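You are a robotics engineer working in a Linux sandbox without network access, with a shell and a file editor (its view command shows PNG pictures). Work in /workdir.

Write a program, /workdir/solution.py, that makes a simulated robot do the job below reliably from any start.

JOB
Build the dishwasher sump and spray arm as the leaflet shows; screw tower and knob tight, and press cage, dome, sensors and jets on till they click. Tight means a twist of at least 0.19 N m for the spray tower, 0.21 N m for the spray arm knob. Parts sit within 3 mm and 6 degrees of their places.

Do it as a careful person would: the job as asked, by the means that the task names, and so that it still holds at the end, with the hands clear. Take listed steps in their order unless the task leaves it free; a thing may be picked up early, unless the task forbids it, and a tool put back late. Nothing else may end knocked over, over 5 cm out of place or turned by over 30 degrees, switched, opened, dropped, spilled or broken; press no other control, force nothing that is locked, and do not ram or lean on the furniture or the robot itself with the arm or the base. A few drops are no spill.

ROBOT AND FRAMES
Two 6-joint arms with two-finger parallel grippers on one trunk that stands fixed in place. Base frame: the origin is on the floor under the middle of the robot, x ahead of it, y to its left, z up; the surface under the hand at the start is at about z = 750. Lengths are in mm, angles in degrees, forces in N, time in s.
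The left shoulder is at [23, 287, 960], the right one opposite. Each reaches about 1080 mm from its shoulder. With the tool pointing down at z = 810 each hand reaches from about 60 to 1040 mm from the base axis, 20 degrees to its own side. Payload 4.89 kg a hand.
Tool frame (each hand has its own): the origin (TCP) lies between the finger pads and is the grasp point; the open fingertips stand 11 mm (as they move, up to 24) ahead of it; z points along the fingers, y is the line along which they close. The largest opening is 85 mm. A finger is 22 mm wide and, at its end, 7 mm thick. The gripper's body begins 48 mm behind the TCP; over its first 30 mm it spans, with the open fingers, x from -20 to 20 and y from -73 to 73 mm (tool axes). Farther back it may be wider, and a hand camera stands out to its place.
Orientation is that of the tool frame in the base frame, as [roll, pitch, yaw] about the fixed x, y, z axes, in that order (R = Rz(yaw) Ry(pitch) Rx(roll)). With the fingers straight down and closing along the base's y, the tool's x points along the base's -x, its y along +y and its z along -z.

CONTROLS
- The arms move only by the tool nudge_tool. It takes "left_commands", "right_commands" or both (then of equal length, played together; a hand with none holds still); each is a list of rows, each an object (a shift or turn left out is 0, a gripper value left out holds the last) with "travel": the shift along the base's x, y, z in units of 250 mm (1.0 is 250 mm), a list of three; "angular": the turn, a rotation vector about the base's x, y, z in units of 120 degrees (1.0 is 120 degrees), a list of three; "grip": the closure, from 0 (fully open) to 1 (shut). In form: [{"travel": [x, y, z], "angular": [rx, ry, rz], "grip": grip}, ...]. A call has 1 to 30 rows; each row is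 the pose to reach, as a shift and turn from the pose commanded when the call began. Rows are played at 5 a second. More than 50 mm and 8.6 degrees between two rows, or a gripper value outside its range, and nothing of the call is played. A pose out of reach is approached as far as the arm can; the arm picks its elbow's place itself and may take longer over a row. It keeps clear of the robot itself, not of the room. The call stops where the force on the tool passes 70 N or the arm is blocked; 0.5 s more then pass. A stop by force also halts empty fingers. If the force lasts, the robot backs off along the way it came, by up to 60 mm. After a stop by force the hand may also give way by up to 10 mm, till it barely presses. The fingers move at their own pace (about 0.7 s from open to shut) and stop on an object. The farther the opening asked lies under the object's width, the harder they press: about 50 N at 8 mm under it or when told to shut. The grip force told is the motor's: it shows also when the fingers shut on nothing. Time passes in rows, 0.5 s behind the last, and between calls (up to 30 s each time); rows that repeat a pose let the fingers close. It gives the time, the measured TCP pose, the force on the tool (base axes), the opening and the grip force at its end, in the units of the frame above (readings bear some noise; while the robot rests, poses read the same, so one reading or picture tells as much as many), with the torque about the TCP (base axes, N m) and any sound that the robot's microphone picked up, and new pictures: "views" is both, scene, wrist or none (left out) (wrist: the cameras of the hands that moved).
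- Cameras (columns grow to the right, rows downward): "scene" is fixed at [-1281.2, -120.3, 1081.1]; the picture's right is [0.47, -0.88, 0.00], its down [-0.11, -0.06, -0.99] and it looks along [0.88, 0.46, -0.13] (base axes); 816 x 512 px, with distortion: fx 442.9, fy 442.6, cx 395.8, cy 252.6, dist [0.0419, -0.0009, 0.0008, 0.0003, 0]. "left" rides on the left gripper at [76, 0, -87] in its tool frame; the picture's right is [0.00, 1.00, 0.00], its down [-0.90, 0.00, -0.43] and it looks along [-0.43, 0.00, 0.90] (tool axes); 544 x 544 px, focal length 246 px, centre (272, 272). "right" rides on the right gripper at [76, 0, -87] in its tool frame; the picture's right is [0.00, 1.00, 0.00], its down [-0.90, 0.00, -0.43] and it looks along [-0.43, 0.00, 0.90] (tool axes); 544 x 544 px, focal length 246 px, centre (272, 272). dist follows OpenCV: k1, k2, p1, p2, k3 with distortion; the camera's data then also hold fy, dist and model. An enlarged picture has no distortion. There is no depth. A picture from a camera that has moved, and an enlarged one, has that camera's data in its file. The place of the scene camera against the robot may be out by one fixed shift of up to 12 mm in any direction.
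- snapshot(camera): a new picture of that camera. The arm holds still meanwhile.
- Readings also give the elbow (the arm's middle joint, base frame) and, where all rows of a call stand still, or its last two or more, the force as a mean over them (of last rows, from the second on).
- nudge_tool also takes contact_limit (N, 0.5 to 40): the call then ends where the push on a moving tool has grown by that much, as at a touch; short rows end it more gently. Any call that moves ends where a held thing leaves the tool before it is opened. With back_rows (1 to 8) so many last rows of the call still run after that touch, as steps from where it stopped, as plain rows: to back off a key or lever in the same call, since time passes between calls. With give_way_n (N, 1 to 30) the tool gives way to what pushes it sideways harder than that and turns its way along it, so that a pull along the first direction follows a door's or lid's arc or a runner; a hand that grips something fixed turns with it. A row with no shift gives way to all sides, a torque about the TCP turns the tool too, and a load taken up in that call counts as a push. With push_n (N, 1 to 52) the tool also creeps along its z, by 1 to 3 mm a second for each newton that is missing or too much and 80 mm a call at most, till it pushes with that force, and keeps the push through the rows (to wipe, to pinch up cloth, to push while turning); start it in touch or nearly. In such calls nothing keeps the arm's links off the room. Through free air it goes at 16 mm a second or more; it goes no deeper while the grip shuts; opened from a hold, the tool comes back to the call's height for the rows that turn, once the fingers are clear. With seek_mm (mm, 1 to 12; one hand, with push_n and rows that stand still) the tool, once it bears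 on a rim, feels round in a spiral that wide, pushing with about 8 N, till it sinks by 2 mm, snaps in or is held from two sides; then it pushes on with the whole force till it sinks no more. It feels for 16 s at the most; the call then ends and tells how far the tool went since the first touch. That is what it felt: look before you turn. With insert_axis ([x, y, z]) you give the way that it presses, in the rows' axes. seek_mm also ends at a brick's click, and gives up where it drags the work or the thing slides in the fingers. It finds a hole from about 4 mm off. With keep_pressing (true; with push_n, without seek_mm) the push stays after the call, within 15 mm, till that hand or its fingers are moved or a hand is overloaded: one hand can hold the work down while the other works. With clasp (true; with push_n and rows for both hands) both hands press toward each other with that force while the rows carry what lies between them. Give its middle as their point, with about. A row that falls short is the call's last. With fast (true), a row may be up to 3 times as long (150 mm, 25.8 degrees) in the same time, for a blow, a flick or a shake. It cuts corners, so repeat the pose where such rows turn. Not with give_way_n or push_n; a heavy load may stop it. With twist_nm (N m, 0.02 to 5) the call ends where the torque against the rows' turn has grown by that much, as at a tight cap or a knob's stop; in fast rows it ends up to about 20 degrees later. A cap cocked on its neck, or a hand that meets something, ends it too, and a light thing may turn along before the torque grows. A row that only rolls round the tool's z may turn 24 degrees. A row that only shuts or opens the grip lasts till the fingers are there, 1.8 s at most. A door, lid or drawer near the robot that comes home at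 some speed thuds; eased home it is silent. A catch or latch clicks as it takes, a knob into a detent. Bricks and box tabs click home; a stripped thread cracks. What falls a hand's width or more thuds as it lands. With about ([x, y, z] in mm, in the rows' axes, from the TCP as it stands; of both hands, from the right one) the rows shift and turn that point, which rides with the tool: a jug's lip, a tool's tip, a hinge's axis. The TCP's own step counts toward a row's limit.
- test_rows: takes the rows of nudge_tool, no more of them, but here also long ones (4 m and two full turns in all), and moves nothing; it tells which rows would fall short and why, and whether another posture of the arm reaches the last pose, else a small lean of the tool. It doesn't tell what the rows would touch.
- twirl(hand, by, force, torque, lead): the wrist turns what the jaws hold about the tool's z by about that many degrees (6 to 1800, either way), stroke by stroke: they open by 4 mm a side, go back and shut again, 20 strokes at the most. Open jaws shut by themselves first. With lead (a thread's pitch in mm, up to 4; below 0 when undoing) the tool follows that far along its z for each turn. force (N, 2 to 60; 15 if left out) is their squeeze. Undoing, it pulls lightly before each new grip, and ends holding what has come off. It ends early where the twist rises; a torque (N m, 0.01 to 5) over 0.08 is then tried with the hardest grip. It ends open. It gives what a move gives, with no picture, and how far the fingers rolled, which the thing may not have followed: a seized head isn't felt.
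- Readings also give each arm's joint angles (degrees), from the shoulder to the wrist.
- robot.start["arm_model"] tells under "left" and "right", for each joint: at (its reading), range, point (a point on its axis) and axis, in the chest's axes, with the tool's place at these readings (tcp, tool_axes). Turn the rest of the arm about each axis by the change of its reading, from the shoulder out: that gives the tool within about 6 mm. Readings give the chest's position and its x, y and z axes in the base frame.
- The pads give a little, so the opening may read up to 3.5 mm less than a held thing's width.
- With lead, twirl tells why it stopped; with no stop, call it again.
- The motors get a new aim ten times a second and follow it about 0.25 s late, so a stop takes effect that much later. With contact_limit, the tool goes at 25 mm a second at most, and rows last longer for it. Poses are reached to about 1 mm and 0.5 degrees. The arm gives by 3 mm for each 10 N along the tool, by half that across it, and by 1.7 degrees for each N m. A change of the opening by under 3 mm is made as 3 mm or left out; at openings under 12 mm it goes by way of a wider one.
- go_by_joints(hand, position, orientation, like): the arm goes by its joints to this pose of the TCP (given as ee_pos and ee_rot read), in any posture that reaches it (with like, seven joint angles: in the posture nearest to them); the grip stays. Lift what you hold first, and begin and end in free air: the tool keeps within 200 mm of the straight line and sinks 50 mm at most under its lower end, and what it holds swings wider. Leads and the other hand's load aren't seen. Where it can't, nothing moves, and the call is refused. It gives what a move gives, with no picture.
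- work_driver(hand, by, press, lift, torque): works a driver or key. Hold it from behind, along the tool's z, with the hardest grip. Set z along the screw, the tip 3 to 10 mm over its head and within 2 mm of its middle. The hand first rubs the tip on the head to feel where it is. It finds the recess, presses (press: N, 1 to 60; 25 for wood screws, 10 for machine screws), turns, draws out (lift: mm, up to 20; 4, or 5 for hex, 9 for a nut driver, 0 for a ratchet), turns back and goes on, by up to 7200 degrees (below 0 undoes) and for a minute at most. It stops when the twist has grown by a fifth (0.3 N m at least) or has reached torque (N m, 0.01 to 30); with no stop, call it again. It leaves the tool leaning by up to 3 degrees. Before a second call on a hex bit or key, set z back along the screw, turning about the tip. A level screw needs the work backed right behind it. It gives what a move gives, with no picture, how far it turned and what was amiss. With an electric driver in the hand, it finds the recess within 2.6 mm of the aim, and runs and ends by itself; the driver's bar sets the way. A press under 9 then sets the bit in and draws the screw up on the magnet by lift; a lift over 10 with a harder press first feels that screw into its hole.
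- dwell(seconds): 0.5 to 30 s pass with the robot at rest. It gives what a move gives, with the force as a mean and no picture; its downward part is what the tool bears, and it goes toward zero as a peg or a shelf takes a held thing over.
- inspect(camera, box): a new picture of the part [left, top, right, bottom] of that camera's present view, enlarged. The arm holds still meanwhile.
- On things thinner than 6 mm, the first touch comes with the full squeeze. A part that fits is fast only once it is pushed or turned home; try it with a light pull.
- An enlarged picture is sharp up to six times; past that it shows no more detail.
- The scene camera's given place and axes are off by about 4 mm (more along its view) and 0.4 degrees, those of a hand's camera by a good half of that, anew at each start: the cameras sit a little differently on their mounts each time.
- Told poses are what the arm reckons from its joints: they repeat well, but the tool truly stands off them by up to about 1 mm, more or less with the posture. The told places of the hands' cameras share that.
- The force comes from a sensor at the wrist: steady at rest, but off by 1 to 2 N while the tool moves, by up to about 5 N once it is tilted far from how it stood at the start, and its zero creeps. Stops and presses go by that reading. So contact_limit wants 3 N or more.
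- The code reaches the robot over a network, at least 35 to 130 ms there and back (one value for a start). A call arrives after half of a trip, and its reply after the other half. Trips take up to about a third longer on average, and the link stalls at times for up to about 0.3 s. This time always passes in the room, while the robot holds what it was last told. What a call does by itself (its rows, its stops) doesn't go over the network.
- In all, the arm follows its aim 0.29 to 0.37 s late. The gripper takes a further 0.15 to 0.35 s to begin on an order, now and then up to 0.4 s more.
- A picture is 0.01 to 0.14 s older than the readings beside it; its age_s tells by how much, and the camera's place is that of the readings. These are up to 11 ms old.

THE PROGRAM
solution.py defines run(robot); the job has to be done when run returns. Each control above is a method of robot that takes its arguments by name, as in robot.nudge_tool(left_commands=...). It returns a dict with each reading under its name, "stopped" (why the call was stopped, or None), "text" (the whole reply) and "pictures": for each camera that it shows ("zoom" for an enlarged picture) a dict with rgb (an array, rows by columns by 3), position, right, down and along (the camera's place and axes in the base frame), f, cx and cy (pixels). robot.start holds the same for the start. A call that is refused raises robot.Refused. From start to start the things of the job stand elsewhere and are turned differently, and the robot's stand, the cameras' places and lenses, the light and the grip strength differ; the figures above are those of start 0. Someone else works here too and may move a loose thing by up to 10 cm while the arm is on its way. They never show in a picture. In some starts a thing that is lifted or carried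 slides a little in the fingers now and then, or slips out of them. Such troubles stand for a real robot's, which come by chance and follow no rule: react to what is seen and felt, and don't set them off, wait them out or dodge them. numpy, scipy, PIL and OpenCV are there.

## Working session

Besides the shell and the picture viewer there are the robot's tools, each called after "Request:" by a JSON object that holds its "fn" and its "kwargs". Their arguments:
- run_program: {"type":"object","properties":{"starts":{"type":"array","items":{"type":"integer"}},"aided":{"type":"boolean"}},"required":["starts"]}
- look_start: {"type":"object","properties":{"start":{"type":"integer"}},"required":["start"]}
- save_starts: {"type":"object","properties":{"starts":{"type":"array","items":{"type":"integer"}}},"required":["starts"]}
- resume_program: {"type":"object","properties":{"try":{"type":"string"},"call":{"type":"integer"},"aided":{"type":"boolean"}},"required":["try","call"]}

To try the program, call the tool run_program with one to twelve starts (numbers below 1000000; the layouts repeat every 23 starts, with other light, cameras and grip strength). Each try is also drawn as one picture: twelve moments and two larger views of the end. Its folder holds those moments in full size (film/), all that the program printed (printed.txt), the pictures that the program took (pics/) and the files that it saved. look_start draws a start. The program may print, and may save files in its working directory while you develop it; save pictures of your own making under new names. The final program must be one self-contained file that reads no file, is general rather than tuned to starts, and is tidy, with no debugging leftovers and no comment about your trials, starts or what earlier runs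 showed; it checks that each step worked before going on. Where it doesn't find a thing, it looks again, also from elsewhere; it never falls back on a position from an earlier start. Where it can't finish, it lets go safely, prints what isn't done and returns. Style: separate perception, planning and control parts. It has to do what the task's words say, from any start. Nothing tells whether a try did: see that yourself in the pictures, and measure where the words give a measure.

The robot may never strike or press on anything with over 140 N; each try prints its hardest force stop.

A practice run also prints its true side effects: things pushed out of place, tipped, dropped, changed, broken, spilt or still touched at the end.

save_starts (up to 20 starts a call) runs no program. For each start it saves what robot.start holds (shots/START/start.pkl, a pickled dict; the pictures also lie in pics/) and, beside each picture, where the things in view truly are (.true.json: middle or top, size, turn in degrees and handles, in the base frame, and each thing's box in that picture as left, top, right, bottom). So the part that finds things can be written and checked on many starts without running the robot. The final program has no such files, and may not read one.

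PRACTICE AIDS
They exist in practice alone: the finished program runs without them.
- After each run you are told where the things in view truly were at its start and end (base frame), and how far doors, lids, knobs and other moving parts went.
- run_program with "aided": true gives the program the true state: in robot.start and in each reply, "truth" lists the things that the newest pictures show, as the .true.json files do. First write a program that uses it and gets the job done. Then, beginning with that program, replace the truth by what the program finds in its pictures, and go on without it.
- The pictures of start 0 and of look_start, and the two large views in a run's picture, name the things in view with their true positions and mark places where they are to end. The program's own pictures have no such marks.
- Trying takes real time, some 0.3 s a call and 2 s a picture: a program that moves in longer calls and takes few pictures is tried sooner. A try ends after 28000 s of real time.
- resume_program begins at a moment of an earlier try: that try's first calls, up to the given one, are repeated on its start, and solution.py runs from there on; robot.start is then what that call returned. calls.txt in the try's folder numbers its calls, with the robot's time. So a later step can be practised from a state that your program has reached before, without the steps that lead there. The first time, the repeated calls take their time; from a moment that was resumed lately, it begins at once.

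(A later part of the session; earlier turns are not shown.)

Request:
{"fn": "run_program", "kwargs": {"starts": [92,93,96,100,102,103,109,110,112,113], "aided": true}}

```text
start 92: the program ran to its end; ended at 225 s after 113 calls; force stops 0; side effects: none; picture: runs/034_start92/film.png
truly, at the start (base frame, mm): sump housing middle [681.0, -22.0, 784.0], turned -135.0 degrees; check ball middle [903.0, 281.0, 767.0], turned -25.0 degrees; overfill float middle [796.0, 199.0, 768.0], turned -135.0 degrees; sump screen middle [911.0, 116.0, 765.0], turned -45.0 degrees; diverter disc middle [395.0, -224.0, 769.0], turned 107.0 degrees; fine filter middle [551.0, -255.0, 775.0], turned -135.0 degrees; coarse filter middle [487.0, -329.0, 782.0], turned 90.0 degrees; arm bearing ring middle [515.0, -151.0, 762.0], turned -34.0 degrees; lower spray arm middle [799.0, -137.0, 761.0], turned -135.0 degrees; ball cage middle [881.0, 195.0, 770.0], turned -72.0 degrees; float dome middle [752.0, 155.0, 775.0], turned -135.0 degrees; turbidity sensor middle [472.0, -112.0, 773.0], turned -179.0 degrees; heat sensor middle [310.0, -189.0, 762.0], turned 137.0 degrees; spray tower middle [609.0, -197.0, 797.0], turned -135.0 degrees; spray arm knob middle [491.0, -204.0, 766.0], turned 65.0 degrees; blue spray jet middle [844.0, 168.0, 765.0], turned 54.0 degrees
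truly, at the end (base frame, mm): sump housing middle [681.0, -22.0, 784.0], turned -135.0 degrees; check ball middle [903.0, 281.0, 767.0], turned -25.0 degrees; overfill float middle [796.0, 199.0, 768.0], turned -135.0 degrees; sump screen middle [911.0, 116.0, 765.0], turned -45.0 degrees; diverter disc middle [395.0, -224.0, 769.0], turned 107.0 degrees; fine filter middle [551.0, -255.0, 775.0], turned -135.0 degrees; coarse filter middle [487.0, -329.0, 782.0], turned 90.0 degrees; arm bearing ring middle [515.0, -151.0, 762.0], turned -34.0 degrees; lower spray arm middle [799.0, -137.0, 761.0], turned -135.0 degrees; ball cage middle [881.0, 195.0, 770.0], turned -72.0 degrees; float dome middle [752.0, 155.0, 775.0], turned -135.0 degrees; turbidity sensor middle [472.0, -112.0, 773.0], turned -179.0 degrees; heat sensor middle [310.0, -189.0, 762.0], turned 137.0 degrees; spray tower middle [609.0, -197.0, 797.0], turned -135.0 degrees; spray arm knob middle [491.0, -204.0, 766.0], turned 65.0 degrees; blue spray jet middle [844.0, 168.0, 765.0], turned 54.0 degrees
Stopped: calibrating the camera went wrong 10 times.
Not done: float, ball, dome, cage, heat sensor, turbidity sensor, screen, diverter disc, tower, fine filter, coarse filter, bearing ring, spray arm, knob, orange jet, orange jet, blue jet, blue jet.
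calls 113 t 224.6 cpu 3

start 93: the program ran to its end; ended at 1441 s after 793 calls; force stops 0; side effects: none; picture: runs/034_start93/film.png
truly, at the start (base frame, mm): sump housing middle [614.0, 48.0, 784.0], turned -135.0 degrees; check ball middle [900.0, 271.0, 767.0], turned 103.0 degrees; overfill float middle [735.0, 284.0, 768.0], turned -147.0 degrees; sump screen middle [830.0, 179.0, 765.0], turned -57.0 degrees; diverter disc middle [315.0, -161.0, 769.0], turned 147.0 degrees; fine filter middle [481.0, -184.0, 775.0], turned -135.0 degrees; coarse filter middle [423.0, -242.0, 782.0], turned -135.0 degrees; arm bearing ring middle [457.0, -95.0, 762.0], turned -135.0 degrees; lower spray arm middle [728.0, -67.0, 761.0], turned -135.0 degrees; ball cage middle [782.0, 339.0, 770.0], turned 157.0 degrees; float dome middle [683.0, 250.0, 775.0], turned -147.0 degrees; turbidity sensor middle [343.0, -115.0, 773.0], turned -125.0 degrees; heat sensor middle [305.0, -55.0, 759.0], turned 168.0 degrees; spray tower middle [539.0, -126.0, 797.0], turned -135.0 degrees; spray arm knob middle [399.0, -153.0, 766.0], turned -135.0 degrees; blue spray jet middle [861.0, 323.0, 765.0], turned 28.0 degrees
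truly, at the end (base frame, mm): sump housing middle [615.0, 48.0, 784.0], turned -136.0 degrees; check ball middle [692.0, 67.0, 803.0], turned 56.0 degrees; overfill float middle [650.0, 112.0, 807.0], turned -148.0 degrees; sump screen middle [601.0, 62.0, 793.0], turned -136.0 degrees; fine filter middle [577.0, 89.0, 803.0], turned -136.0 degrees; coarse filter middle [576.0, 89.0, 814.0], turned -135.0 degrees; arm bearing ring middle [630.0, 32.0, 847.0], turned -157.0 degrees; lower spray arm middle [630.0, 32.0, 861.0], turned 45.0 degrees; ball cage middle [691.0, 67.0, 806.0], turned 157.0 degrees; float dome middle [650.0, 113.0, 808.0], turned -149.0 degrees; turbidity sensor middle [593.0, -28.0, 804.0], turned -134.0 degrees; heat sensor middle [549.0, 13.0, 800.0], turned 43.0 degrees; spray tower middle [630.0, 32.0, 838.0], turned 87.0 degrees; spray arm knob middle [630.0, 32.0, 877.0], turned -37.0 degrees; blue spray jet middle [563.0, -36.0, 872.0], turned -107.0 degrees; blue spray jet middle [696.0, 100.0, 872.0], turned 69.0 degrees
All parts are fitted.
calls 793 t 1441.3 cpu 150

start 96: the program ran to its end; ended at 1748 s after 869 calls; force stops 0; side effects: none; picture: runs/034_start96/film.png
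truly, at the start (base frame, mm): sump housing middle [651.0, 89.0, 784.0], turned -134.0 degrees; check ball middle [853.0, 365.0, 767.0], turned -157.0 degrees; overfill float middle [742.0, 316.0, 768.0], turned 122.0 degrees; sump screen middle [875.0, 222.0, 765.0], turned -45.0 degrees; diverter disc middle [361.0, -77.0, 769.0], turned -143.0 degrees; fine filter middle [516.0, -149.0, 775.0], turned -135.0 degrees; coarse filter middle [458.0, -207.0, 782.0], turned -135.0 degrees; arm bearing ring middle [492.0, -60.0, 762.0], turned -135.0 degrees; lower spray arm middle [764.0, -31.0, 761.0], turned -135.0 degrees; ball cage middle [803.0, 348.0, 770.0], turned -135.0 degrees; float dome middle [766.0, 235.0, 775.0], turned 139.0 degrees; turbidity sensor middle [465.0, 15.0, 773.0], turned -135.0 degrees; heat sensor middle [411.0, 40.0, 759.0], turned 163.0 degrees; spray tower middle [574.0, -91.0, 797.0], turned -135.0 degrees; spray arm knob middle [433.0, -140.0, 766.0], turned -94.0 degrees; blue spray jet middle [930.0, 310.0, 765.0], turned 131.0 degrees
truly, at the end (base frame, mm): sump housing middle [650.0, 88.0, 784.0], turned -134.0 degrees; check ball middle [727.0, 109.0, 803.0], turned -142.0 degrees; overfill float middle [683.0, 154.0, 807.0], turned 122.0 degrees; sump screen middle [637.0, 101.0, 793.0], turned -134.0 degrees; fine filter middle [611.0, 127.0, 803.0], turned -134.0 degrees; coarse filter middle [610.0, 127.0, 814.0], turned -134.0 degrees; lower spray arm middle [667.0, 73.0, 861.0], turned 47.0 degrees; ball cage middle [726.0, 110.0, 806.0], turned -135.0 degrees; float dome middle [683.0, 154.0, 808.0], turned 109.0 degrees; turbidity sensor middle [632.0, 12.0, 804.0], turned -134.0 degrees; heat sensor middle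 [586.0, 50.0, 800.0], turned -132.0 degrees; spray tower middle [666.0, 73.0, 838.0], turned 88.0 degrees; spray arm knob middle [666.0, 73.0, 877.0], turned 5.0 degrees; blue spray jet middle [732.0, 142.0, 873.0], turned 176.0 degrees; blue spray jet middle [602.0, 4.0, 872.0], turned -37.0 degrees; orange spray jet middle [787.0, 200.0, 873.0], turned -131.0 degrees
All parts are fitted.
calls 869 t 1747.9 cpu 325

start 100: the program ran to its end; ended at 1597 s after 889 calls; force stops 0; side effects: none; picture: runs/034_start100/film.png
truly, at the start (base frame, mm): sump housing middle [614.0, 48.0, 784.0], turned -135.0 degrees; check ball middle [791.0, 372.0, 767.0], turned -142.0 degrees; overfill float middle [736.0, 279.0, 768.0], turned 130.0 degrees; sump screen middle [840.0, 187.0, 765.0], turned -45.0 degrees; diverter disc middle [316.0, -158.0, 769.0], turned -24.0 degrees; fine filter middle [481.0, -184.0, 775.0], turned -135.0 degrees; coarse filter middle [423.0, -242.0, 782.0], turned -135.0 degrees; arm bearing ring middle [457.0, -95.0, 762.0], turned -135.0 degrees; lower spray arm middle [728.0, -67.0, 761.0], turned -135.0 degrees; ball cage middle [768.0, 312.0, 770.0], turned -135.0 degrees; float dome middle [682.0, 226.0, 775.0], turned -135.0 degrees; turbidity sensor middle [430.0, -20.0, 773.0], turned -135.0 degrees; heat sensor middle [334.0, -37.0, 759.0], turned 96.0 degrees; spray tower middle [539.0, -126.0, 797.0], turned -135.0 degrees; spray arm knob middle [378.0, -134.0, 766.0], turned 94.0 degrees; blue spray jet middle [825.0, 327.0, 765.0], turned 137.0 degrees
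truly, at the end (base frame, mm): sump housing middle [614.0, 48.0, 784.0], turned -135.0 degrees; check ball middle [690.0, 67.0, 803.0], turned -142.0 degrees; overfill float middle [648.0, 112.0, 807.0], turned 86.0 degrees; sump screen middle [601.0, 61.0, 793.0], turned -135.0 degrees; fine filter middle [575.0, 87.0, 803.0], turned -135.0 degrees; coarse filter middle [575.0, 87.0, 814.0], turned 45.0 degrees; arm bearing ring middle [629.0, 32.0, 847.0], turned -155.0 degrees; lower spray arm middle [629.0, 32.0, 861.0], turned 45.0 degrees; ball cage middle [690.0, 67.0, 806.0], turned -135.0 degrees; float dome middle [648.0, 113.0, 808.0], turned -169.0 degrees; turbidity sensor middle [594.0, -29.0, 804.0], turned -136.0 degrees; heat sensor middle [549.0, 11.0, 800.0], turned 44.0 degrees; spray tower middle [629.0, 32.0, 838.0], turned 89.0 degrees; spray arm knob middle [629.0, 32.0, 877.0], turned -167.0 degrees; blue spray jet middle [696.0, 99.0, 872.0], turned -133.0 degrees; blue spray jet middle [563.0, -36.0, 872.0], turned 135.0 degrees
All parts are fitted.
calls 889 t 1596.5 cpu 150

start 102: the program ran to its end; ended at 1318 s after 638 calls; force stops 0; side effects: none; picture: runs/034_start102/film.png
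truly, at the start (base frame, mm): sump housing middle [589.0, 80.0, 784.0], turned -132.0 degrees; check ball middle [771.0, 412.0, 767.0], turned 31.0 degrees; overfill float middle [682.0, 290.0, 768.0], turned 127.0 degrees; sump screen middle [806.0, 220.0, 765.0], turned -45.0 degrees; diverter disc middle [255.0, -104.0, 769.0], turned 75.0 degrees; fine filter middle [340.0, -132.0, 775.0], turned -25.0 degrees; coarse filter middle [388.0, -223.0, 782.0], turned -161.0 degrees; arm bearing ring middle [421.0, -59.0, 762.0], turned -135.0 degrees; lower spray arm middle [693.0, -31.0, 761.0], turned -135.0 degrees; ball cage middle [724.0, 330.0, 770.0], turned 63.0 degrees; float dome middle [648.0, 259.0, 775.0], turned -135.0 degrees; turbidity sensor middle [385.0, -16.0, 773.0], turned 136.0 degrees; heat sensor middle [308.0, 22.0, 762.0], turned 137.0 degrees; spray tower middle [503.0, -91.0, 797.0], turned -135.0 degrees; spray arm knob middle [369.0, -71.0, 766.0], turned 48.0 degrees; blue spray jet middle [795.0, 365.0, 765.0], turned -48.0 degrees
truly, at the end (base frame, mm): sump housing middle [602.0, 87.0, 784.0], turned -178.0 degrees; check ball middle [672.0, 49.0, 803.0], turned -136.0 degrees; overfill float middle [671.0, 111.0, 807.0], turned 35.0 degrees; sump screen middle [601.0, 106.0, 793.0], turned -178.0 degrees; coarse filter middle [602.0, 142.0, 814.0], turned -179.0 degrees; lower spray arm middle [602.0, 64.0, 861.0], turned 49.0 degrees; ball cage middle [671.0, 49.0, 806.0], turned 24.0 degrees; float dome middle [671.0, 111.0, 808.0], turned 147.0 degrees; turbidity sensor middle [535.0, 45.0, 804.0], turned 0.0 degrees; heat sensor middle [530.0, 105.0, 800.0], turned 2.0 degrees; spray tower middle [603.0, 65.0, 838.0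], turned 41.0 degrees; spray arm knob middle [603.0, 65.0, 877.0], turned 152.0 degrees; blue spray jet middle [795.0, 365.0, 765.0], turned -48.0 degrees; blue spray jet middle [731.0, 260.0, 765.0], turned -135.0 degrees; orange spray jet middle [887.0, 286.0, 765.0], turned -180.0 degrees; orange spray jet middle [769.0, 299.0, 765.0], turned -135.0 degrees
Stopped: the housing turns along with the spray arm.
Not done: orange jet, orange jet, blue jet, blue jet.
calls 638 t 1317.5 cpu 199

start 103: the program ran to its end; ended at 1430 s after 667 calls; force stops 0; side effects: none; picture: runs/034_start103/film.png
truly, at the start (base frame, mm): sump housing middle [623.0, 117.0, 784.0], turned -138.0 degrees; check ball middle [942.0, 300.0, 767.0], turned -147.0 degrees; overfill float middle [842.0, 411.0, 768.0], turned 112.0 degrees; sump screen middle [840.0, 257.0, 765.0], turned -45.0 degrees; diverter disc middle [312.0, -47.0, 769.0], turned 117.0 degrees; fine filter middle [481.0, -113.0, 775.0], turned -135.0 degrees; coarse filter middle [377.0, -152.0, 782.0], turned 151.0 degrees; arm bearing ring middle [457.0, -24.0, 762.0], turned -135.0 degrees; lower spray arm middle [728.0, 4.0, 761.0], turned -135.0 degrees; ball cage middle [793.0, 392.0, 770.0], turned -137.0 degrees; float dome middle [699.0, 334.0, 775.0], turned -41.0 degrees; turbidity sensor middle [409.0, 59.0, 773.0], turned 127.0 degrees; heat sensor middle [373.0, 13.0, 767.0], turned -63.0 degrees; spray tower middle [502.0, -50.0, 778.0], turned -152.0 degrees; spray arm knob middle [399.0, -82.0, 766.0], turned -135.0 degrees; blue spray jet middle [763.0, 330.0, 765.0], turned -38.0 degrees
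truly, at the end (base frame, mm): sump housing middle [642.0, 123.0, 784.0], turned 171.0 degrees; check ball middle [704.0, 72.0, 803.0], turned 157.0 degrees; overfill float middle [714.0, 134.0, 807.0], turned 4.0 degrees; sump screen middle [644.0, 142.0, 793.0], turned 172.0 degrees; fine filter middle [651.0, 178.0, 803.0], turned 174.0 degrees; coarse filter middle [652.0, 178.0, 814.0], turned 171.0 degrees; lower spray arm middle [638.0, 100.0, 861.0], turned -137.0 degrees; ball cage middle [703.0, 73.0, 806.0], turned 172.0 degrees; float dome middle [714.0, 134.0, 808.0], turned -122.0 degrees; turbidity sensor middle [568.0, 93.0, 804.0], turned -10.0 degrees; heat sensor middle [573.0, 153.0, 800.0], turned 170.0 degrees; spray tower middle [638.0, 101.0, 838.0], turned 153.0 degrees; spray arm knob middle [638.0, 101.0, 877.0], turned -25.0 degrees; blue spray jet middle [763.0, 330.0, 765.0], turned -38.0 degrees; blue spray jet middle [885.0, 368.0, 765.0], turned 57.0 degrees; orange spray jet middle [772.0, 290.0, 765.0], turned -53.0 degrees
Stopped: the housing turns along with the spray arm.
Not done: orange jet, orange jet, blue jet, blue jet.
calls 667 t 1429.7 cpu 243

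start 109: the program ran to its end; ended at 231 s after 113 calls; force stops 0; side effects: none; picture: runs/034_start109/film.png
truly, at the start (base frame, mm): sump housing middle [684.0, -14.0, 784.0], turned -132.0 degrees; check ball middle [878.0, 281.0, 767.0], turned -135.0 degrees; overfill float middle [796.0, 199.0, 768.0], turned -135.0 degrees; sump screen middle [911.0, 116.0, 765.0], turned -45.0 degrees; diverter disc middle [390.0, -207.0, 769.0], turned -135.0 degrees; fine filter middle [551.0, -255.0, 775.0], turned -135.0 degrees; coarse filter middle [493.0, -313.0, 782.0], turned -135.0 degrees; arm bearing ring middle [456.0, -179.0, 762.0], turned -127.0 degrees; lower spray arm middle [799.0, -137.0, 761.0], turned -135.0 degrees; ball cage middle [839.0, 242.0, 770.0], turned -135.0 degrees; float dome middle [752.0, 155.0, 775.0], turned -135.0 degrees; turbidity sensor middle [472.0, -111.0, 773.0], turned -176.0 degrees; heat sensor middle [331.0, -183.0, 759.0], turned 120.0 degrees; spray tower middle [609.0, -197.0, 797.0], turned -135.0 degrees; spray arm knob middle [439.0, -248.0, 766.0], turned -60.0 degrees; blue spray jet middle [928.0, 242.0, 765.0], turned 118.0 degrees
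truly, at the end (base frame, mm): sump housing middle [684.0, -14.0, 784.0], turned -132.0 degrees; check ball middle [878.0, 281.0, 767.0], turned -135.0 degrees; overfill float middle [796.0, 199.0, 768.0], turned -135.0 degrees; sump screen middle [911.0, 116.0, 765.0], turned -45.0 degrees; diverter disc middle [390.0, -207.0, 769.0], turned -135.0 degrees; fine filter middle [551.0, -255.0, 775.0], turned -135.0 degrees; coarse filter middle [493.0, -313.0, 782.0], turned -135.0 degrees; arm bearing ring middle [456.0, -179.0, 762.0], turned -127.0 degrees; lower spray arm middle [799.0, -137.0, 761.0], turned -135.0 degrees; ball cage middle [839.0, 242.0, 770.0], turned -135.0 degrees; float dome middle [752.0, 155.0, 775.0], turned -135.0 degrees; turbidity sensor middle [472.0, -111.0, 773.0], turned -176.0 degrees; heat sensor middle [331.0, -183.0, 759.0], turned 120.0 degrees; spray tower middle [609.0, -197.0, 797.0], turned -135.0 degrees; spray arm knob middle [439.0, -248.0, 766.0], turned -60.0 degrees; blue spray jet middle [928.0, 242.0, 765.0], turned 118.0 degrees
Stopped: calibrating the camera went wrong 10 times.
Not done: float, ball, dome, cage, heat sensor, turbidity sensor, screen, diverter disc, tower, fine filter, coarse filter, bearing ring, spray arm, knob, orange jet, orange jet, blue jet, blue jet.
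calls 113 t 231.2 cpu 3

start 110: the program ran to its end; ended at 1516 s after 797 calls; force stops 0; side effects: none; picture: runs/034_start110/film.png
truly, at the start (base frame, mm): sump housing middle [587.0, 89.0, 784.0], turned -135.0 degrees; check ball middle [854.0, 317.0, 767.0], turned -49.0 degrees; overfill float middle [690.0, 305.0, 768.0], turned -135.0 degrees; sump screen middle [805.0, 222.0, 765.0], turned -45.0 degrees; diverter disc middle [282.0, -107.0, 769.0], turned -96.0 degrees; fine filter middle [455.0, -151.0, 775.0], turned -167.0 degrees; coarse filter middle [389.0, -199.0, 782.0], turned -137.0 degrees; arm bearing ring middle [412.0, -41.0, 762.0], turned -82.0 degrees; lower spray arm middle [693.0, -31.0, 761.0], turned -135.0 degrees; ball cage middle [733.0, 348.0, 770.0], turned -135.0 degrees; float dome middle [646.0, 261.0, 775.0], turned -135.0 degrees; turbidity sensor middle [403.0, 22.0, 773.0], turned -137.0 degrees; heat sensor middle [299.0, -7.0, 759.0], turned 109.0 degrees; spray tower middle [508.0, -87.0, 797.0], turned -137.0 degrees; spray arm knob middle [384.0, -113.0, 766.0], turned 23.0 degrees; blue spray jet middle [784.0, 356.0, 765.0], turned -8.0 degrees
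truly, at the end (base frame, mm): sump housing middle [587.0, 89.0, 784.0], turned -135.0 degrees; check ball middle [664.0, 108.0, 803.0], turned -94.0 degrees; overfill float middle [621.0, 154.0, 807.0], turned -135.0 degrees; sump screen middle [574.0, 102.0, 793.0], turned -135.0 degrees; coarse filter middle [548.0, 128.0, 814.0], turned -135.0 degrees; arm bearing ring middle [602.0, 73.0, 847.0], turned -103.0 degrees; lower spray arm middle [602.0, 73.0, 861.0], turned 46.0 degrees; ball cage middle [663.0, 109.0, 806.0], turned -135.0 degrees; float dome middle [621.0, 154.0, 808.0], turned -165.0 degrees; turbidity sensor middle [567.0, 12.0, 804.0], turned -137.0 degrees; heat sensor middle [522.0, 52.0, 800.0], turned -135.0 degrees; spray tower middle [602.0, 73.0, 838.0], turned 90.0 degrees; spray arm knob middle [602.0, 73.0, 877.0], turned 126.0 degrees; blue spray jet middle [669.0, 141.0, 872.0], turned 83.0 degrees; blue spray jet middle [536.0, 4.0, 873.0], turned 136.0 degrees; orange spray jet middle [724.0, 198.0, 872.0], turned -44.0 degrees
All parts are fitted.
calls 797 t 1515.8 cpu 150

start 112: the program ran to its end; ended at 1520 s after 822 calls; force stops 0; side effects: none; picture: runs/034_start112/film.png
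truly, at the start (base frame, mm): sump housing middle [614.0, 48.0, 784.0], turned -135.0 degrees; check ball middle [830.0, 348.0, 767.0], turned -49.0 degrees; overfill float middle [726.0, 270.0, 768.0], turned -135.0 degrees; sump screen middle [840.0, 187.0, 765.0], turned -45.0 degrees; fine filter middle [481.0, -184.0, 775.0], turned -135.0 degrees; coarse filter middle [423.0, -242.0, 782.0], turned -135.0 degrees; arm bearing ring middle [457.0, -95.0, 762.0], turned -135.0 degrees; lower spray arm middle [747.0, -52.0, 761.0], turned -135.0 degrees; ball cage middle [768.0, 312.0, 770.0], turned -135.0 degrees; float dome middle [682.0, 226.0, 775.0], turned -135.0 degrees; turbidity sensor middle [390.0, -65.0, 773.0], turned -143.0 degrees; spray tower middle [539.0, -126.0, 797.0], turned -135.0 degrees; spray arm knob middle [375.0, -183.0, 766.0], turned -144.0 degrees; blue spray jet middle [731.0, 350.0, 757.0], turned -131.0 degrees; blue spray jet middle [775.0, 247.0, 765.0], turned 115.0 degrees; orange spray jet middle [733.0, 177.0, 765.0], turned -64.0 degrees
truly, at the end (base frame, mm): sump housing middle [614.0, 48.0, 784.0], turned -135.0 degrees; check ball middle [691.0, 67.0, 803.0], turned -110.0 degrees; overfill float middle [648.0, 112.0, 807.0], turned -135.0 degrees; sump screen middle [600.0, 61.0, 793.0], turned -135.0 degrees; fine filter middle [575.0, 88.0, 803.0], turned -135.0 degrees; coarse filter middle [574.0, 87.0, 814.0], turned -135.0 degrees; arm bearing ring middle [630.0, 32.0, 847.0], turned -156.0 degrees; lower spray arm middle [629.0, 32.0, 861.0], turned 45.0 degrees; ball cage middle [690.0, 67.0, 806.0], turned -135.0 degrees; float dome middle [648.0, 113.0, 808.0], turned -165.0 degrees; turbidity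 sensor middle [594.0, -29.0, 804.0], turned -135.0 degrees; heat sensor middle [549.0, 11.0, 800.0], turned 46.0 degrees; spray tower middle [629.0, 32.0, 838.0], turned 88.0 degrees; spray arm knob middle [629.0, 32.0, 877.0], turned -45.0 degrees; blue spray jet middle [696.0, 99.0, 872.0], turned -40.0 degrees; blue spray jet middle [562.0, -36.0, 872.0], turned 25.0 degrees
All parts are fitted.
calls 822 t 1519.8 cpu 144

start 113: the program ran to its end; ended at 1581 s after 857 calls; force stops 0; side effects: none; picture: runs/034_start113/film.png
truly, at the start (base frame, mm): sump housing middle [634.0, -39.0, 784.0], turned -135.0 degrees; check ball middle [943.0, 171.0, 767.0], turned 63.0 degrees; overfill float middle [761.0, 164.0, 768.0], turned -135.0 degrees; sump screen middle [875.0, 81.0, 765.0], turned -45.0 degrees; diverter disc middle [354.0, -215.0, 769.0], turned 172.0 degrees; fine filter middle [516.0, -290.0, 775.0], turned -135.0 degrees; coarse filter middle [458.0, -348.0, 782.0], turned -135.0 degrees; arm bearing ring middle [500.0, -211.0, 762.0], turned 38.0 degrees; lower spray arm middle [763.0, -176.0, 761.0], turned -134.0 degrees; ball cage middle [803.0, 206.0, 770.0], turned -135.0 degrees; float dome middle [728.0, 133.0, 775.0], turned 45.0 degrees; turbidity sensor middle [451.0, -139.0, 773.0], turned 25.0 degrees; heat sensor middle [404.0, -165.0, 767.0], turned -88.0 degrees; spray tower middle [574.0, -232.0, 797.0], turned -135.0 degrees; spray arm knob middle [412.0, -265.0, 766.0], turned -175.0 degrees; blue spray jet middle [881.0, 271.0, 757.0], turned -169.0 degrees
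truly, at the end (base frame, mm): sump housing middle [634.0, -39.0, 784.0], turned -135.0 degrees; check ball middle [710.0, -19.0, 803.0], turned -12.0 degrees; overfill float middle [667.0, 26.0, 807.0], turned 180.0 degrees; sump screen middle [620.0, -26.0, 793.0], turned -134.0 degrees; fine filter middle [595.0, 0.0, 803.0], turned -135.0 degrees; coarse filter middle [594.0, -1.0, 814.0], turned 45.0 degrees; arm bearing ring middle [650.0, -55.0, 847.0], turned 11.0 degrees; lower spray arm middle [650.0, -55.0, 861.0], turned -133.0 degrees; ball cage middle [710.0, -19.0, 806.0], turned -135.0 degrees; float dome middle [668.0, 26.0, 808.0], turned 15.0 degrees; turbidity sensor middle [615.0, -116.0, 804.0], turned 45.0 degrees; heat sensor middle [569.0, -77.0, 800.0], turned -133.0 degrees; spray tower middle [650.0, -55.0, 839.0], turned 82.0 degrees; spray arm knob middle [650.0, -55.0, 877.0], turned -82.0 degrees; blue spray jet middle [585.0, -125.0, 873.0], turned 57.0 degrees; blue spray jet middle [714.0, 14.0, 873.0], turned -42.0 degrees
All parts are fitted.
calls 857 t 1581.4 cpu 146
```

```bash
cd /workdir; head -14 runs/034_start92/notes.txt | cut -c1-260; for s in 93 96 100 102 103 110 112 113; do echo "--- $s"; grep -E "looking again|>>" runs/034_start$s/notes.txt | grep -v -E "heard: (a )?(snap|click)|ended|contact|push" | cut -c1-200 | head -20; done
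```

```text
== calibrating the camera call 0 t 0 cpu 1
  [10 p3] >> left hand out of reach, approached as far as the arm can: row 11 (row 11: joint 3 at its end (1 is at the shoulder); short by 19.0 mm and 6.0 degrees)
calibrating the camera: the arm did not get to its goal; looking again
  [11 p3] >> left hand out of reach, approached as far as the arm can: row 2 (row 2: joint 3 at its end (1 is at the shoulder); short by 9.0 mm and 0.0 degrees)
  [21 p6] >> left hand out of reach, approached as far as the arm can: row 11 (row 11: joint 3 at its end (1 is at the shoulder); short by 18.0 mm and 6.0 degrees)
calibrating the camera: the arm did not get to its goal; looking again
  [22 p6] >> left hand out of reach, approached as far as the arm can: row 2 (row 2: joint 3 at its end (1 is at the shoulder); short by 9.0 mm and 0.0 degrees)
  [32 p9] >> left hand out of reach, approached as far as the arm can: row 11 (row 11: joint 3 at its end (1 is at the shoulder); short by 19.0 mm and 6.0 degrees)
calibrating the camera: the arm did not get to its goal; looking again
  [33 p9] >> left hand out of reach, approached as far as the arm can: row 2 (row 2: joint 3 at its end (1 is at the shoulder); short by 9.0 mm and 0.0 degrees)
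  [43 p12] >> left hand out of reach, approached as far as the arm can: row 11 (row 11: joint 3 at its end (1 is at the shoulder); short by 19.0 mm and 6.0 degrees)
calibrating the camera: the arm did not get to its goal; looking again
  [44 p12] >> left hand out of reach, approached as far as the arm can: row 2 (row 2: joint 3 at its end (1 is at the shoulder); short by 9.0 mm and 0.0 degrees)
  [54 p15] >> left hand out of reach, approached as far as the arm can: row 11 (row 11: joint 3 at its end (1 is at the shoulder); short by 19.0 mm and 6.0 degrees)
--- 93
  [109 p31] >> the left tool went since the first touch: [-2.0, 0.6, -3.5]
  [109 p31] >> stopped in row 2 (left hand): it sank and bears again, or is held from two sides; the commanded pose is now the measured one
  [217 p59] >> the right tool went since the first touch: [-0.4, -1.8, 0.2]
  [217 p59] >> stopped in row 2 (right hand): it sank and bears again, or is held from two sides; the commanded pose is now the measured one
  [254 p66] >> the right tool went since the first touch: [-0.1, -0.2, -6.3]
  [254 p66] >> stopped in row 2 (right hand): it sank and bears again, or is held from two sides; the commanded pose is now the measured one
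--- 96
  [117 p32] >> the left tool went since the first touch: [-2.3, 1.4, -3.4]
  [117 p32] >> stopped in row 2 (left hand): it sank and bears again, or is held from two sides; the commanded pose is now the measured one
  [222 p58] >> heard: thud
  [222 p58] >> stopped in row 7 (right hand): the held thing left the tool; the commanded pose is now the measured one
heat sensor: it slipped out of the fingers; looking again
  [520 p116] >> stopped in row 4 (right hand): the held thing left the tool; the commanded pose is now the measured one
orange jet: there was no room for the fingers; looking again
--- 100
  [107 p31] >> the left tool went since the first touch: [-0.2, 2.0, -3.6]
  [107 p31] >> stopped in row 2 (left hand): it sank and bears again, or is held from two sides; the commanded pose is now the measured one
heat sensor: it sits askew; looking again
diverter disc: it sits askew; looking again
diverter disc: it sits askew; looking again
  [511 p117] >> stopped in row 4 (right hand): the held thing left the tool; the commanded pose is now the measured one
--- 102
  [103 p31] >> the left tool went since the first touch: [-1.7, 1.3, -3.4]
  [103 p31] >> stopped in row 2 (left hand): it sank and bears again, or is held from two sides; the commanded pose is now the measured one
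cage: it has moved; looking again
  [290 p77] >> the left tool went since the first touch: [-1.3, 0.0, -2.0]
  [437 p100] >> stopped in row 4 (right hand): the held thing left the tool; the commanded pose is now the measured one
--- 103
  [109 p31] >> the left tool went since the first touch: [-1.3, 1.7, -3.4]
  [109 p31] >> stopped in row 2 (left hand): it sank and bears again, or is held from two sides; the commanded pose is now the measured one
  [227 p59] >> the right tool went since the first touch: [-0.1, 0.0, -6.4]
  [227 p59] >> stopped in row 2 (right hand): it sank and bears again, or is held from two sides; the commanded pose is now the measured one
--- 110
  [112 p31] >> the left tool went since the first touch: [-1.6, 0.9, -3.8]
  [112 p31] >> stopped in row 2 (left hand): it sank and bears again, or is held from two sides; the commanded pose is now the measured one
  [430 p96] >> stopped in row 4 (right hand): the held thing left the tool; the commanded pose is now the measured one
--- 112
  [143 p38] >> the left tool went since the first touch: [-1.2, 0.3, 0.2]
  [143 p38] >> stopped in row 2 (left hand): it sank and bears again, or is held from two sides; the commanded pose is now the measured one
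  [221 p59] >> the right tool went since the first touch: [-1.0, -0.9, 0.2]
  [221 p59] >> stopped in row 2 (right hand): it sank and bears again, or is held from two sides; the commanded pose is now the measured one
--- 113
diverter disc: it sits askew; looking again
  [812 p167] >> the left tool went since the first touch: [0.6, -2.3, -1.4]
```

```bash
cd /workdir && for s in 93 96 100 102 103 110 112 113; do echo "--- $s"; awk '/^== knob/{f=1} /^== orange/{f=0} f' runs/034_start$s/notes.txt | grep -E "TRUE|tighten|turned|blades|stroke|heard" | tail -n +8 | tail -22 | cut -c1-220 | sed -e "s/'//g" | awk '!/TRUE/ || NR%1==0' | tail -12; done
```

```text
--- 93
  [597 p124] stroke 1460.40 False -0.23 [ 2.1 -0.4  0.9] -1.52
  [608 p125] TRUE {tower: -137,  knob: -163, y arm: -80} -135.00
  [609 p125] TRUE {tower: -137,  knob: -165, y arm: -81} -135.00
  [610 p125] TRUE {tower: -137,  knob: -167, y arm: -81} -135.00
  [611 p125] TRUE {tower: -137,  knob: -168, y arm: -81} -135.00
  [612 p126] tighten [30. 35. 40. 48.] [-0.4 -1.8  8.2] 
  [613 p126] TRUE {tower: -137,  knob: -168, y arm: -82} -135.00
  [634 p127] blades True (34.80 34.80) ([ 2.2 -0.2  1.4] [-1.2  0.   0.1]) 0.10
  [635 p127] TRUE {tower: -137,  knob: 99, y arm: -178} -136.00
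  [635 p127] turned -98.29 ([ 0.7 -5.8 15.3] [-11.2   4.   12.7]) 1.37
  [636 p127] TRUE {tower: -137,  knob: 99, y arm: -179} -136.00
  [637 p127] TRUE {tower: -137,  knob: 99, y arm: -178} -136.00
--- 96
  [654 p145] stroke 1200.30 True 0.03 [ 0.2 -0.5  2. ] -2.61
  [665 p145] TRUE {tower: -138,  knob: -13, y arm: -80} -134.00
  [666 p145] TRUE {tower: -138,  knob: -121, y arm: -80} -134.00
  [666 p145] stroke 1463.40 False -0.25 [-0.4 -0.8 -0.3] -1.93
  [677 p146] TRUE {tower: -138,  knob: -123, y arm: -81} -134.00
  [678 p146] TRUE {tower: -138,  knob: -125, y arm: -81} -134.00
  [679 p146] TRUE {tower: -138,  knob: -126, y arm: -81} -134.00
  [680 p147] tighten [33. 40. 46.] [-1.3 -2.1  7.4] 
  [681 p147] TRUE {tower: -138,  knob: -127, y arm: -82} -134.00
  [702 p148] blades True (34.80 34.80) ([-0.3 -0.9  0.1] [-0.9 -0.3  0.3]) -0.08
  [703 p148] TRUE {tower: -138,  knob: 139, y arm: -179} -134.00
  [703 p148] turned -98.42 ([-0.9 -9.  14.8] [-9.6 -0.5 12.9]) 1.32
--- 100
  [713 p151] TRUE {tower: -136,  knob: 74, y arm: -80} -135.00
  [714 p151] TRUE {tower: -136,  knob: 72, y arm: -81} -135.00
  [715 p151] TRUE {tower: -136,  knob: 70, y arm: -81} -135.00
  [716 p151] TRUE {tower: -136,  knob: 68, y arm: -81} -135.00
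  [717 p151] TRUE {tower: -136,  knob: 66, y arm: -81} -135.00
  [718 p151] TRUE {tower: -136,  knob: 64, y arm: -82} -135.00
  [719 p152] tighten [ 7.  9. 15. 16. 21. 27. 37. 43.] [-4.4 -4.9  8.1] 
  [741 p153] blades True (34.80 34.80) ([ 1.  -0.2  0.9] [ 1.7  1.8 -0.5]) -0.08
  [742 p153] TRUE {tower: -137,  knob: -33, y arm: -179} -135.00
  [742 p153] turned -98.09 ([ 1.5 -4.5 12.9] [-4.   6.5 13.3]) 1.17
  [743 p153] TRUE {tower: -137,  knob: -32, y arm: -180} -135.00
  [744 p153] TRUE {tower: -136,  knob: -32, y arm: -180} -135.00
--- 102
  [585 p128] TRUE {tower: -140,  knob: 123, y arm: -80} -132.00
  [586 p128] TRUE {tower: -140,  knob: 26, y arm: -80} -132.00
  [586 p128] stroke 1456.00 False -0.17 [-0.3  1.8 -0.9] -2.67
  [600 p129] TRUE {tower: -140,  knob: 24, y arm: -80} -132.00
  [601 p129] TRUE {tower: -140,  knob: 22, y arm: -81} -132.00
  [602 p129] TRUE {tower: -140,  knob: 21, y arm: -81} -132.00
  [603 p130] tighten [33. 39. 43.] [-1.9 -1.   7.7] 
  [604 p130] TRUE {tower: -140,  knob: 21, y arm: -82} -132.00
  [627 p131] blades True (34.80 34.80) ([ 0.9  1.9 -0.6] [-1.6  0.9  0.7]) 0.17
  [628 p131] TRUE {tower: -141,  knob: -31, y arm: -133} -178.00
  [628 p131] turned -98.50 ([ 2.8 -8.7 14.2] [-6.9  8.9 16.3]) 1.58
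  [630 p131] TRUE {tower: -141,  knob: -30, y arm: -133} -178.00
--- 103
  [609 p132] TRUE {tower: -19,  knob: -145, y arm: 100} -138.00
  [609 p132] stroke 1455.30 False -0.20 [1.3 2.3 2.1] -1.33
  [624 p133] TRUE {tower: -19,  knob: -146, y arm: 99} -138.00
  [625 p133] TRUE {tower: -19,  knob: -147, y arm: 99} -138.00
  [626 p133] TRUE {tower: -19,  knob: -148, y arm: 99} -138.00
  [627 p133] TRUE {tower: -19,  knob: -150, y arm: 98} -138.00
  [629 p133] TRUE {tower: -19,  knob: -151, y arm: 97} -138.00
  [630 p134] tighten [34. 33. 36. 38. 42. 43.] [-1.4 -1.9  8.8] 
  [631 p134] TRUE {tower: -19,  knob: -152, y arm: 97} -138.00
  [656 p135] blades True (34.90 34.90) ([-0.3 -0.6  1.5] [ 0.5 -0.7  2. ]) 0.12
  [657 p135] TRUE {tower: -18,  knob: 164, y arm: 52} 171.00
  [657 p135] turned -97.38 ([ 3.5 -6.2 13.2] [-5.3  4.3 16.3]) 1.17
--- 110
  [623 p130] TRUE {tower: -135,  knob: 0, y arm: -80} -135.00
  [624 p130] TRUE {tower: -135,  knob: -2, y arm: -80} -135.00
  [625 p130] TRUE {tower: -135,  knob: -4, y arm: -81} -135.00
  [626 p130] TRUE {tower: -135,  knob: -5, y arm: -81} -135.00
  [628 p130] TRUE {tower: -135,  knob: -6, y arm: -82} -135.00
  [632 p131] tighten [24. 30. 34. 37. 42. 40. 33. 29. 32. 48.] [-0.7 -1.1  7.4] 
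  [633 p131] TRUE {tower: -135,  knob: -7, y arm: -82} -135.00
  [650 p132] TRUE {tower: -135,  knob: -6, y arm: -82} -135.00
  [650 p132] blades True (34.70 34.70) ([0.4 0.1 0.9] [ 0.3 -0.6  0.4]) -0.17
  [651 p132] TRUE {tower: -136,  knob: -100, y arm: -179} -135.00
  [651 p132] turned -97.39 ([-1.7 -8.4 16.6] [-5.4  5.3 12.7]) 0.94
  [652 p132] TRUE {tower: -135,  knob: -100, y arm: -179} -135.00
--- 112
  [644 p130] TRUE {tower: -137,  knob: -167, y arm: -81} -135.00
  [645 p130] TRUE {tower: -137,  knob: -169, y arm: -81} -135.00
  [646 p130] TRUE {tower: -137,  knob: -171, y arm: -81} -135.00
  [647 p130] TRUE {tower: -137,  knob: -172, y arm: -82} -135.00
  [648 p130] TRUE {tower: -137,  knob: -174, y arm: -82} -135.00
  [649 p130] TRUE {tower: -137,  knob: -176, y arm: -82} -135.00
  [650 p131] tighten [17. 23. 27. 33. 39. 47.] [-1.1 -0.1  8.7] 
  [651 p131] TRUE {tower: -137,  knob: -176, y arm: -83} -135.00
  [676 p132] blades True (34.80 34.80) ([3.  1.3 1.8] [3.5 1.5 1.6]) 0.03
  [677 p132] TRUE {tower: -137,  knob: 90, y arm: -179} -135.00
  [677 p132] turned -97.68 ([ 3.4 -4.8 13.9] [-1.5  7.4 15. ]) 0.97
  [678 p132] TRUE {tower: -137,  knob: 90, y arm: -180} -135.00
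--- 113
  [661 p137] TRUE {tower: -145,  knob: 149, y arm: 100} -135.00
  [662 p137] TRUE {tower: -145,  knob: 147, y arm: 99} -135.00
  [663 p137] TRUE {tower: -145,  knob: 146, y arm: 99} -135.00
  [664 p137] TRUE {tower: -145,  knob: 145, y arm: 99} -135.00
  [665 p137] TRUE {tower: -145,  knob: 145, y arm: 98} -135.00
  [666 p137] TRUE {tower: -145,  knob: 144, y arm: 98} -135.00
  [668 p138] tighten [23. 28. 35. 37. 39. 42. 41. 42. 43.] [0.8 1.6 6.3] 
  [694 p139] TRUE {tower: -145,  knob: 144, y arm: 97} -135.00
  [694 p139] blades True (34.90 34.90) ([ 1.4  1.1 -0.7] [1.  1.7 0.8]) -0.00
  [695 p139] TRUE {tower: -145,  knob: 51, y arm: 1} -135.00
  [695 p139] turned -97.23 ([ 0.  -4.1 14.1] [-6.7  8.5 14. ]) 1.28
  [696 p139] TRUE {tower: -145,  knob: 51, y arm: 0} -135.00
```

```bash
cd /workdir && grep -E "seg|TRUE|turned|blades" runs/033_start111/notes.txt | tail -34 | cut -c1-120; for s in 93 96 100 102 103 110 112 113; do echo "--- $s $(grep -m1 -i 'finger_force\|grip force' runs/034_start$s/notes.txt)"; grep -E "^== (setting|knob|spray|orange)|tighten" runs/034_start$s/notes.txt | cut -c1-200; done; sed -n 620,632p runs/034_start102/calls.txt | cut -c1-200
```

```text
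  [659 p15] TRUE {'tower': -137, ' knob': -168, 'y arm': 98} -135.00
  [661 p16] TRUE {'tower': -137, ' knob': -169, 'y arm': 98} -135.00
  [686 p17] blades True (34.70 34.70) ([-0.5 -0.9 -0.3] [-0.3  0.2  0.4]) -0.14
  [687 p17] seg 0.13 (2.60 2.70)
  [688 p17] TRUE {'tower': -137, ' knob': -176, 'y arm': 90} -135.00
  [688 p17] seg 0.27 (2.90 4.10)
  [689 p17] TRUE {'tower': -137, ' knob': 176, 'y arm': 82} -135.00
  [689 p17] seg 0.36 (3.70 4.60)
  [690 p17] TRUE {'tower': -137, ' knob': 168, 'y arm': 74} -135.00
  [690 p17] seg 0.42 (6.00 4.70)
  [691 p17] TRUE {'tower': -137, ' knob': 160, 'y arm': 67} -135.00
  [691 p17] seg 0.50 (6.00 6.90)
  [692 p17] TRUE {'tower': -137, ' knob': 152, 'y arm': 59} -135.00
  [692 p17] seg 0.58 (6.60 6.80)
  [693 p17] TRUE {'tower': -137, ' knob': 145, 'y arm': 51} -135.00
  [693 p17] seg 0.54 (8.00 7.20)
  [694 p17] TRUE {'tower': -137, ' knob': 137, 'y arm': 43} -135.00
  [694 p17] seg 0.59 (8.40 8.50)
  [695 p17] TRUE {'tower': -138, ' knob': 129, 'y arm': 35} -135.00
  [695 p17] seg 0.70 (8.20 9.00)
  [696 p17] TRUE {'tower': -138, ' knob': 122, 'y arm': 28} -135.00
  [696 p17] seg 0.78 (10.40 8.10)
  [697 p17] TRUE {'tower': -138, ' knob': 114, 'y arm': 20} -135.00
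  [697 p17] seg 0.76 (10.00 11.50)
  [698 p17] TRUE {'tower': -138, ' knob': 106, 'y arm': 12} -135.00
  [698 p17] seg 0.80 (10.90 11.00)
  [699 p17] TRUE {'tower': -138, ' knob': 98, 'y arm': 4} -135.00
  [699 p17] seg 1.06 (10.90 10.80)
  [700 p17] TRUE {'tower': -137, ' knob': 98, 'y arm': 2} -137.00
  [700 p17] seg 1.22 (10.50 11.10)
  [701 p17] seg 1.07 (10.90 10.19)
  [701 p17] turned -98.00 ([-0.  -2.7 10.9] [-6.9  4.  10.2]) 0.93
  [703 p17] TRUE {'tower': -137, ' knob': 99, 'y arm': 2} -137.00
  [785 p38] TRUE {'tower': -136, ' knob': 100, 'y arm': 3} -137.00
--- 93 
  [403 p89] tighten [14. 19. 21. 23. 25. 28. 32. 35. 35. 33. 45.] [-1.5 -1.5  8.4] 
== spray arm call 499 t 869.9 cpu 99
== knob call 528 t 913.3 cpu 102
  [612 p126] tighten [30. 35. 40. 48.] [-0.4 -1.8  8.2] 
== setting the spray arm straight call 615 t 1101.1 cpu 110
== orange jet call 641 t 1165.5 cpu 124
== orange jet call 671 t 1209.8 cpu 125
== setting the spray arm straight call 786 t 1417.1 cpu 144
--- 96 
  [482 p109] tighten [14. 17. 19. 23. 25. 28. 30. 32. 34. 35. 35. 64.] [-2.6 -1.4  6.8] 
== spray arm call 573 t 1147.6 cpu 260
== knob call 602 t 1205.1 cpu 275
  [680 p147] tighten [33. 40. 46.] [-1.3 -2.1  7.4] 
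== setting the spray arm straight call 683 t 1387.6 cpu 284
== orange jet call 709 t 1452.5 cpu 298
== orange jet call 751 t 1528.0 cpu 302
== setting the spray arm straight call 862 t 1723.4 cpu 318
--- 100 
  [476 p110] tighten [14. 17. 21. 24. 26. 30. 31. 34. 36. 35. 34. 53.] [-1.5 -2.3  8.6] 
== spray arm call 597 t 1022.1 cpu 102
== knob call 624 t 1069.1 cpu 105
  [719 p152] tighten [ 7.  9. 15. 16. 21. 27. 37. 43.] [-4.4 -4.9  8.1] 
== setting the spray arm straight call 722 t 1275.7 cpu 113
== orange jet call 748 t 1340.3 cpu 126
== orange jet call 775 t 1384.8 cpu 127
== setting the spray arm straight call 882 t 1572.5 cpu 143
--- 102 
  [402 p93] tighten [13. 17. 21. 22. 25. 28. 29. 33. 34. 33. 34. 61.] [-0.7 -0.9  7.8] 
== spray arm call 496 t 990.8 cpu 171
== knob call 524 t 1035.3 cpu 174
  [603 p130] tighten [33. 39. 43.] [-1.9 -1.   7.7] 
== setting the spray arm straight call 606 t 1227.9 cpu 182
--- 103 
  [418 p96] tighten [13. 16. 20. 23. 24. 25. 31. 33. 36. 33. 33. 63.] [-2.5 -1.8  8. ] 
== spray arm call 515 t 1077.6 cpu 205
== knob call 539 t 1129.0 cpu 218
  [630 p134] tighten [34. 33. 36. 38. 42. 43.] [-1.4 -1.9  8.8] 
== setting the spray arm straight call 633 t 1337.8 cpu 227
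--- 110 
  [398 p89] tighten [34. 33. 46.] [-1.7 -1.1  8.1] 
== spray arm call 517 t 942.5 cpu 99
== knob call 545 t 991.2 cpu 102
  [632 p131] tighten [24. 30. 34. 37. 42. 40. 33. 29. 32. 48.] [-0.7 -1.1  7.4] 
== setting the spray arm straight call 635 t 1189.4 cpu 111
== orange jet call 657 t 1251.2 cpu 124
== orange jet call 687 t 1299.1 cpu 125
== setting the spray arm straight call 791 t 1492.6 cpu 144
--- 112 
  [405 p89] tighten [17. 19. 22. 25. 27. 30. 32. 35. 36. 35. 36. 57.] [ 0.3 -0.5  9.4] 
== spray arm call 530 t 946.3 cpu 95
== knob call 559 t 995.4 cpu 98
  [650 p131] tighten [17. 23. 27. 33. 39. 47.] [-1.1 -0.1  8.7] 
== setting the spray arm straight call 653 t 1194.8 cpu 107
== orange jet call 683 t 1264.8 cpu 120
== orange jet call 710 t 1308.6 cpu 121
== setting the spray arm straight call 815 t 1495.7 cpu 138
--- 113 
  [418 p96] tighten [14. 17. 19. 23. 25. 26. 31. 31. 35. 35. 34. 56.] [-1.8 -1.2  8.5] 
== spray arm call 541 t 951.8 cpu 96
== knob call 570 t 1002.0 cpu 99
  [668 p138] tighten [23. 28. 35. 37. 39. 42. 41. 42. 43.] [0.8 1.6 6.3] 
== setting the spray arm straight call 671 t 1208.5 cpu 108
== orange jet call 701 t 1277.8 cpu 121
== orange jet call 731 t 1324.4 cpu 122
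== setting the spray arm straight call 850 t 1557.4 cpu 140
620 1261.9 s nudge_tool
621 1263.1 s nudge_tool
622 1264.2 s nudge_tool
623 1265.4 s nudge_tool
624 1266.6 s nudge_tool
625 1269.8 s nudge_tool
626 1272.9 s nudge_tool
627 1274.9 s nudge_tool
628 1281.5 s nudge_tool
629 1283.5 s nudge_tool
630 1285.5 s nudge_tool
631 1288.8 s nudge_tool
632 1293.2 s nudge_tool
```

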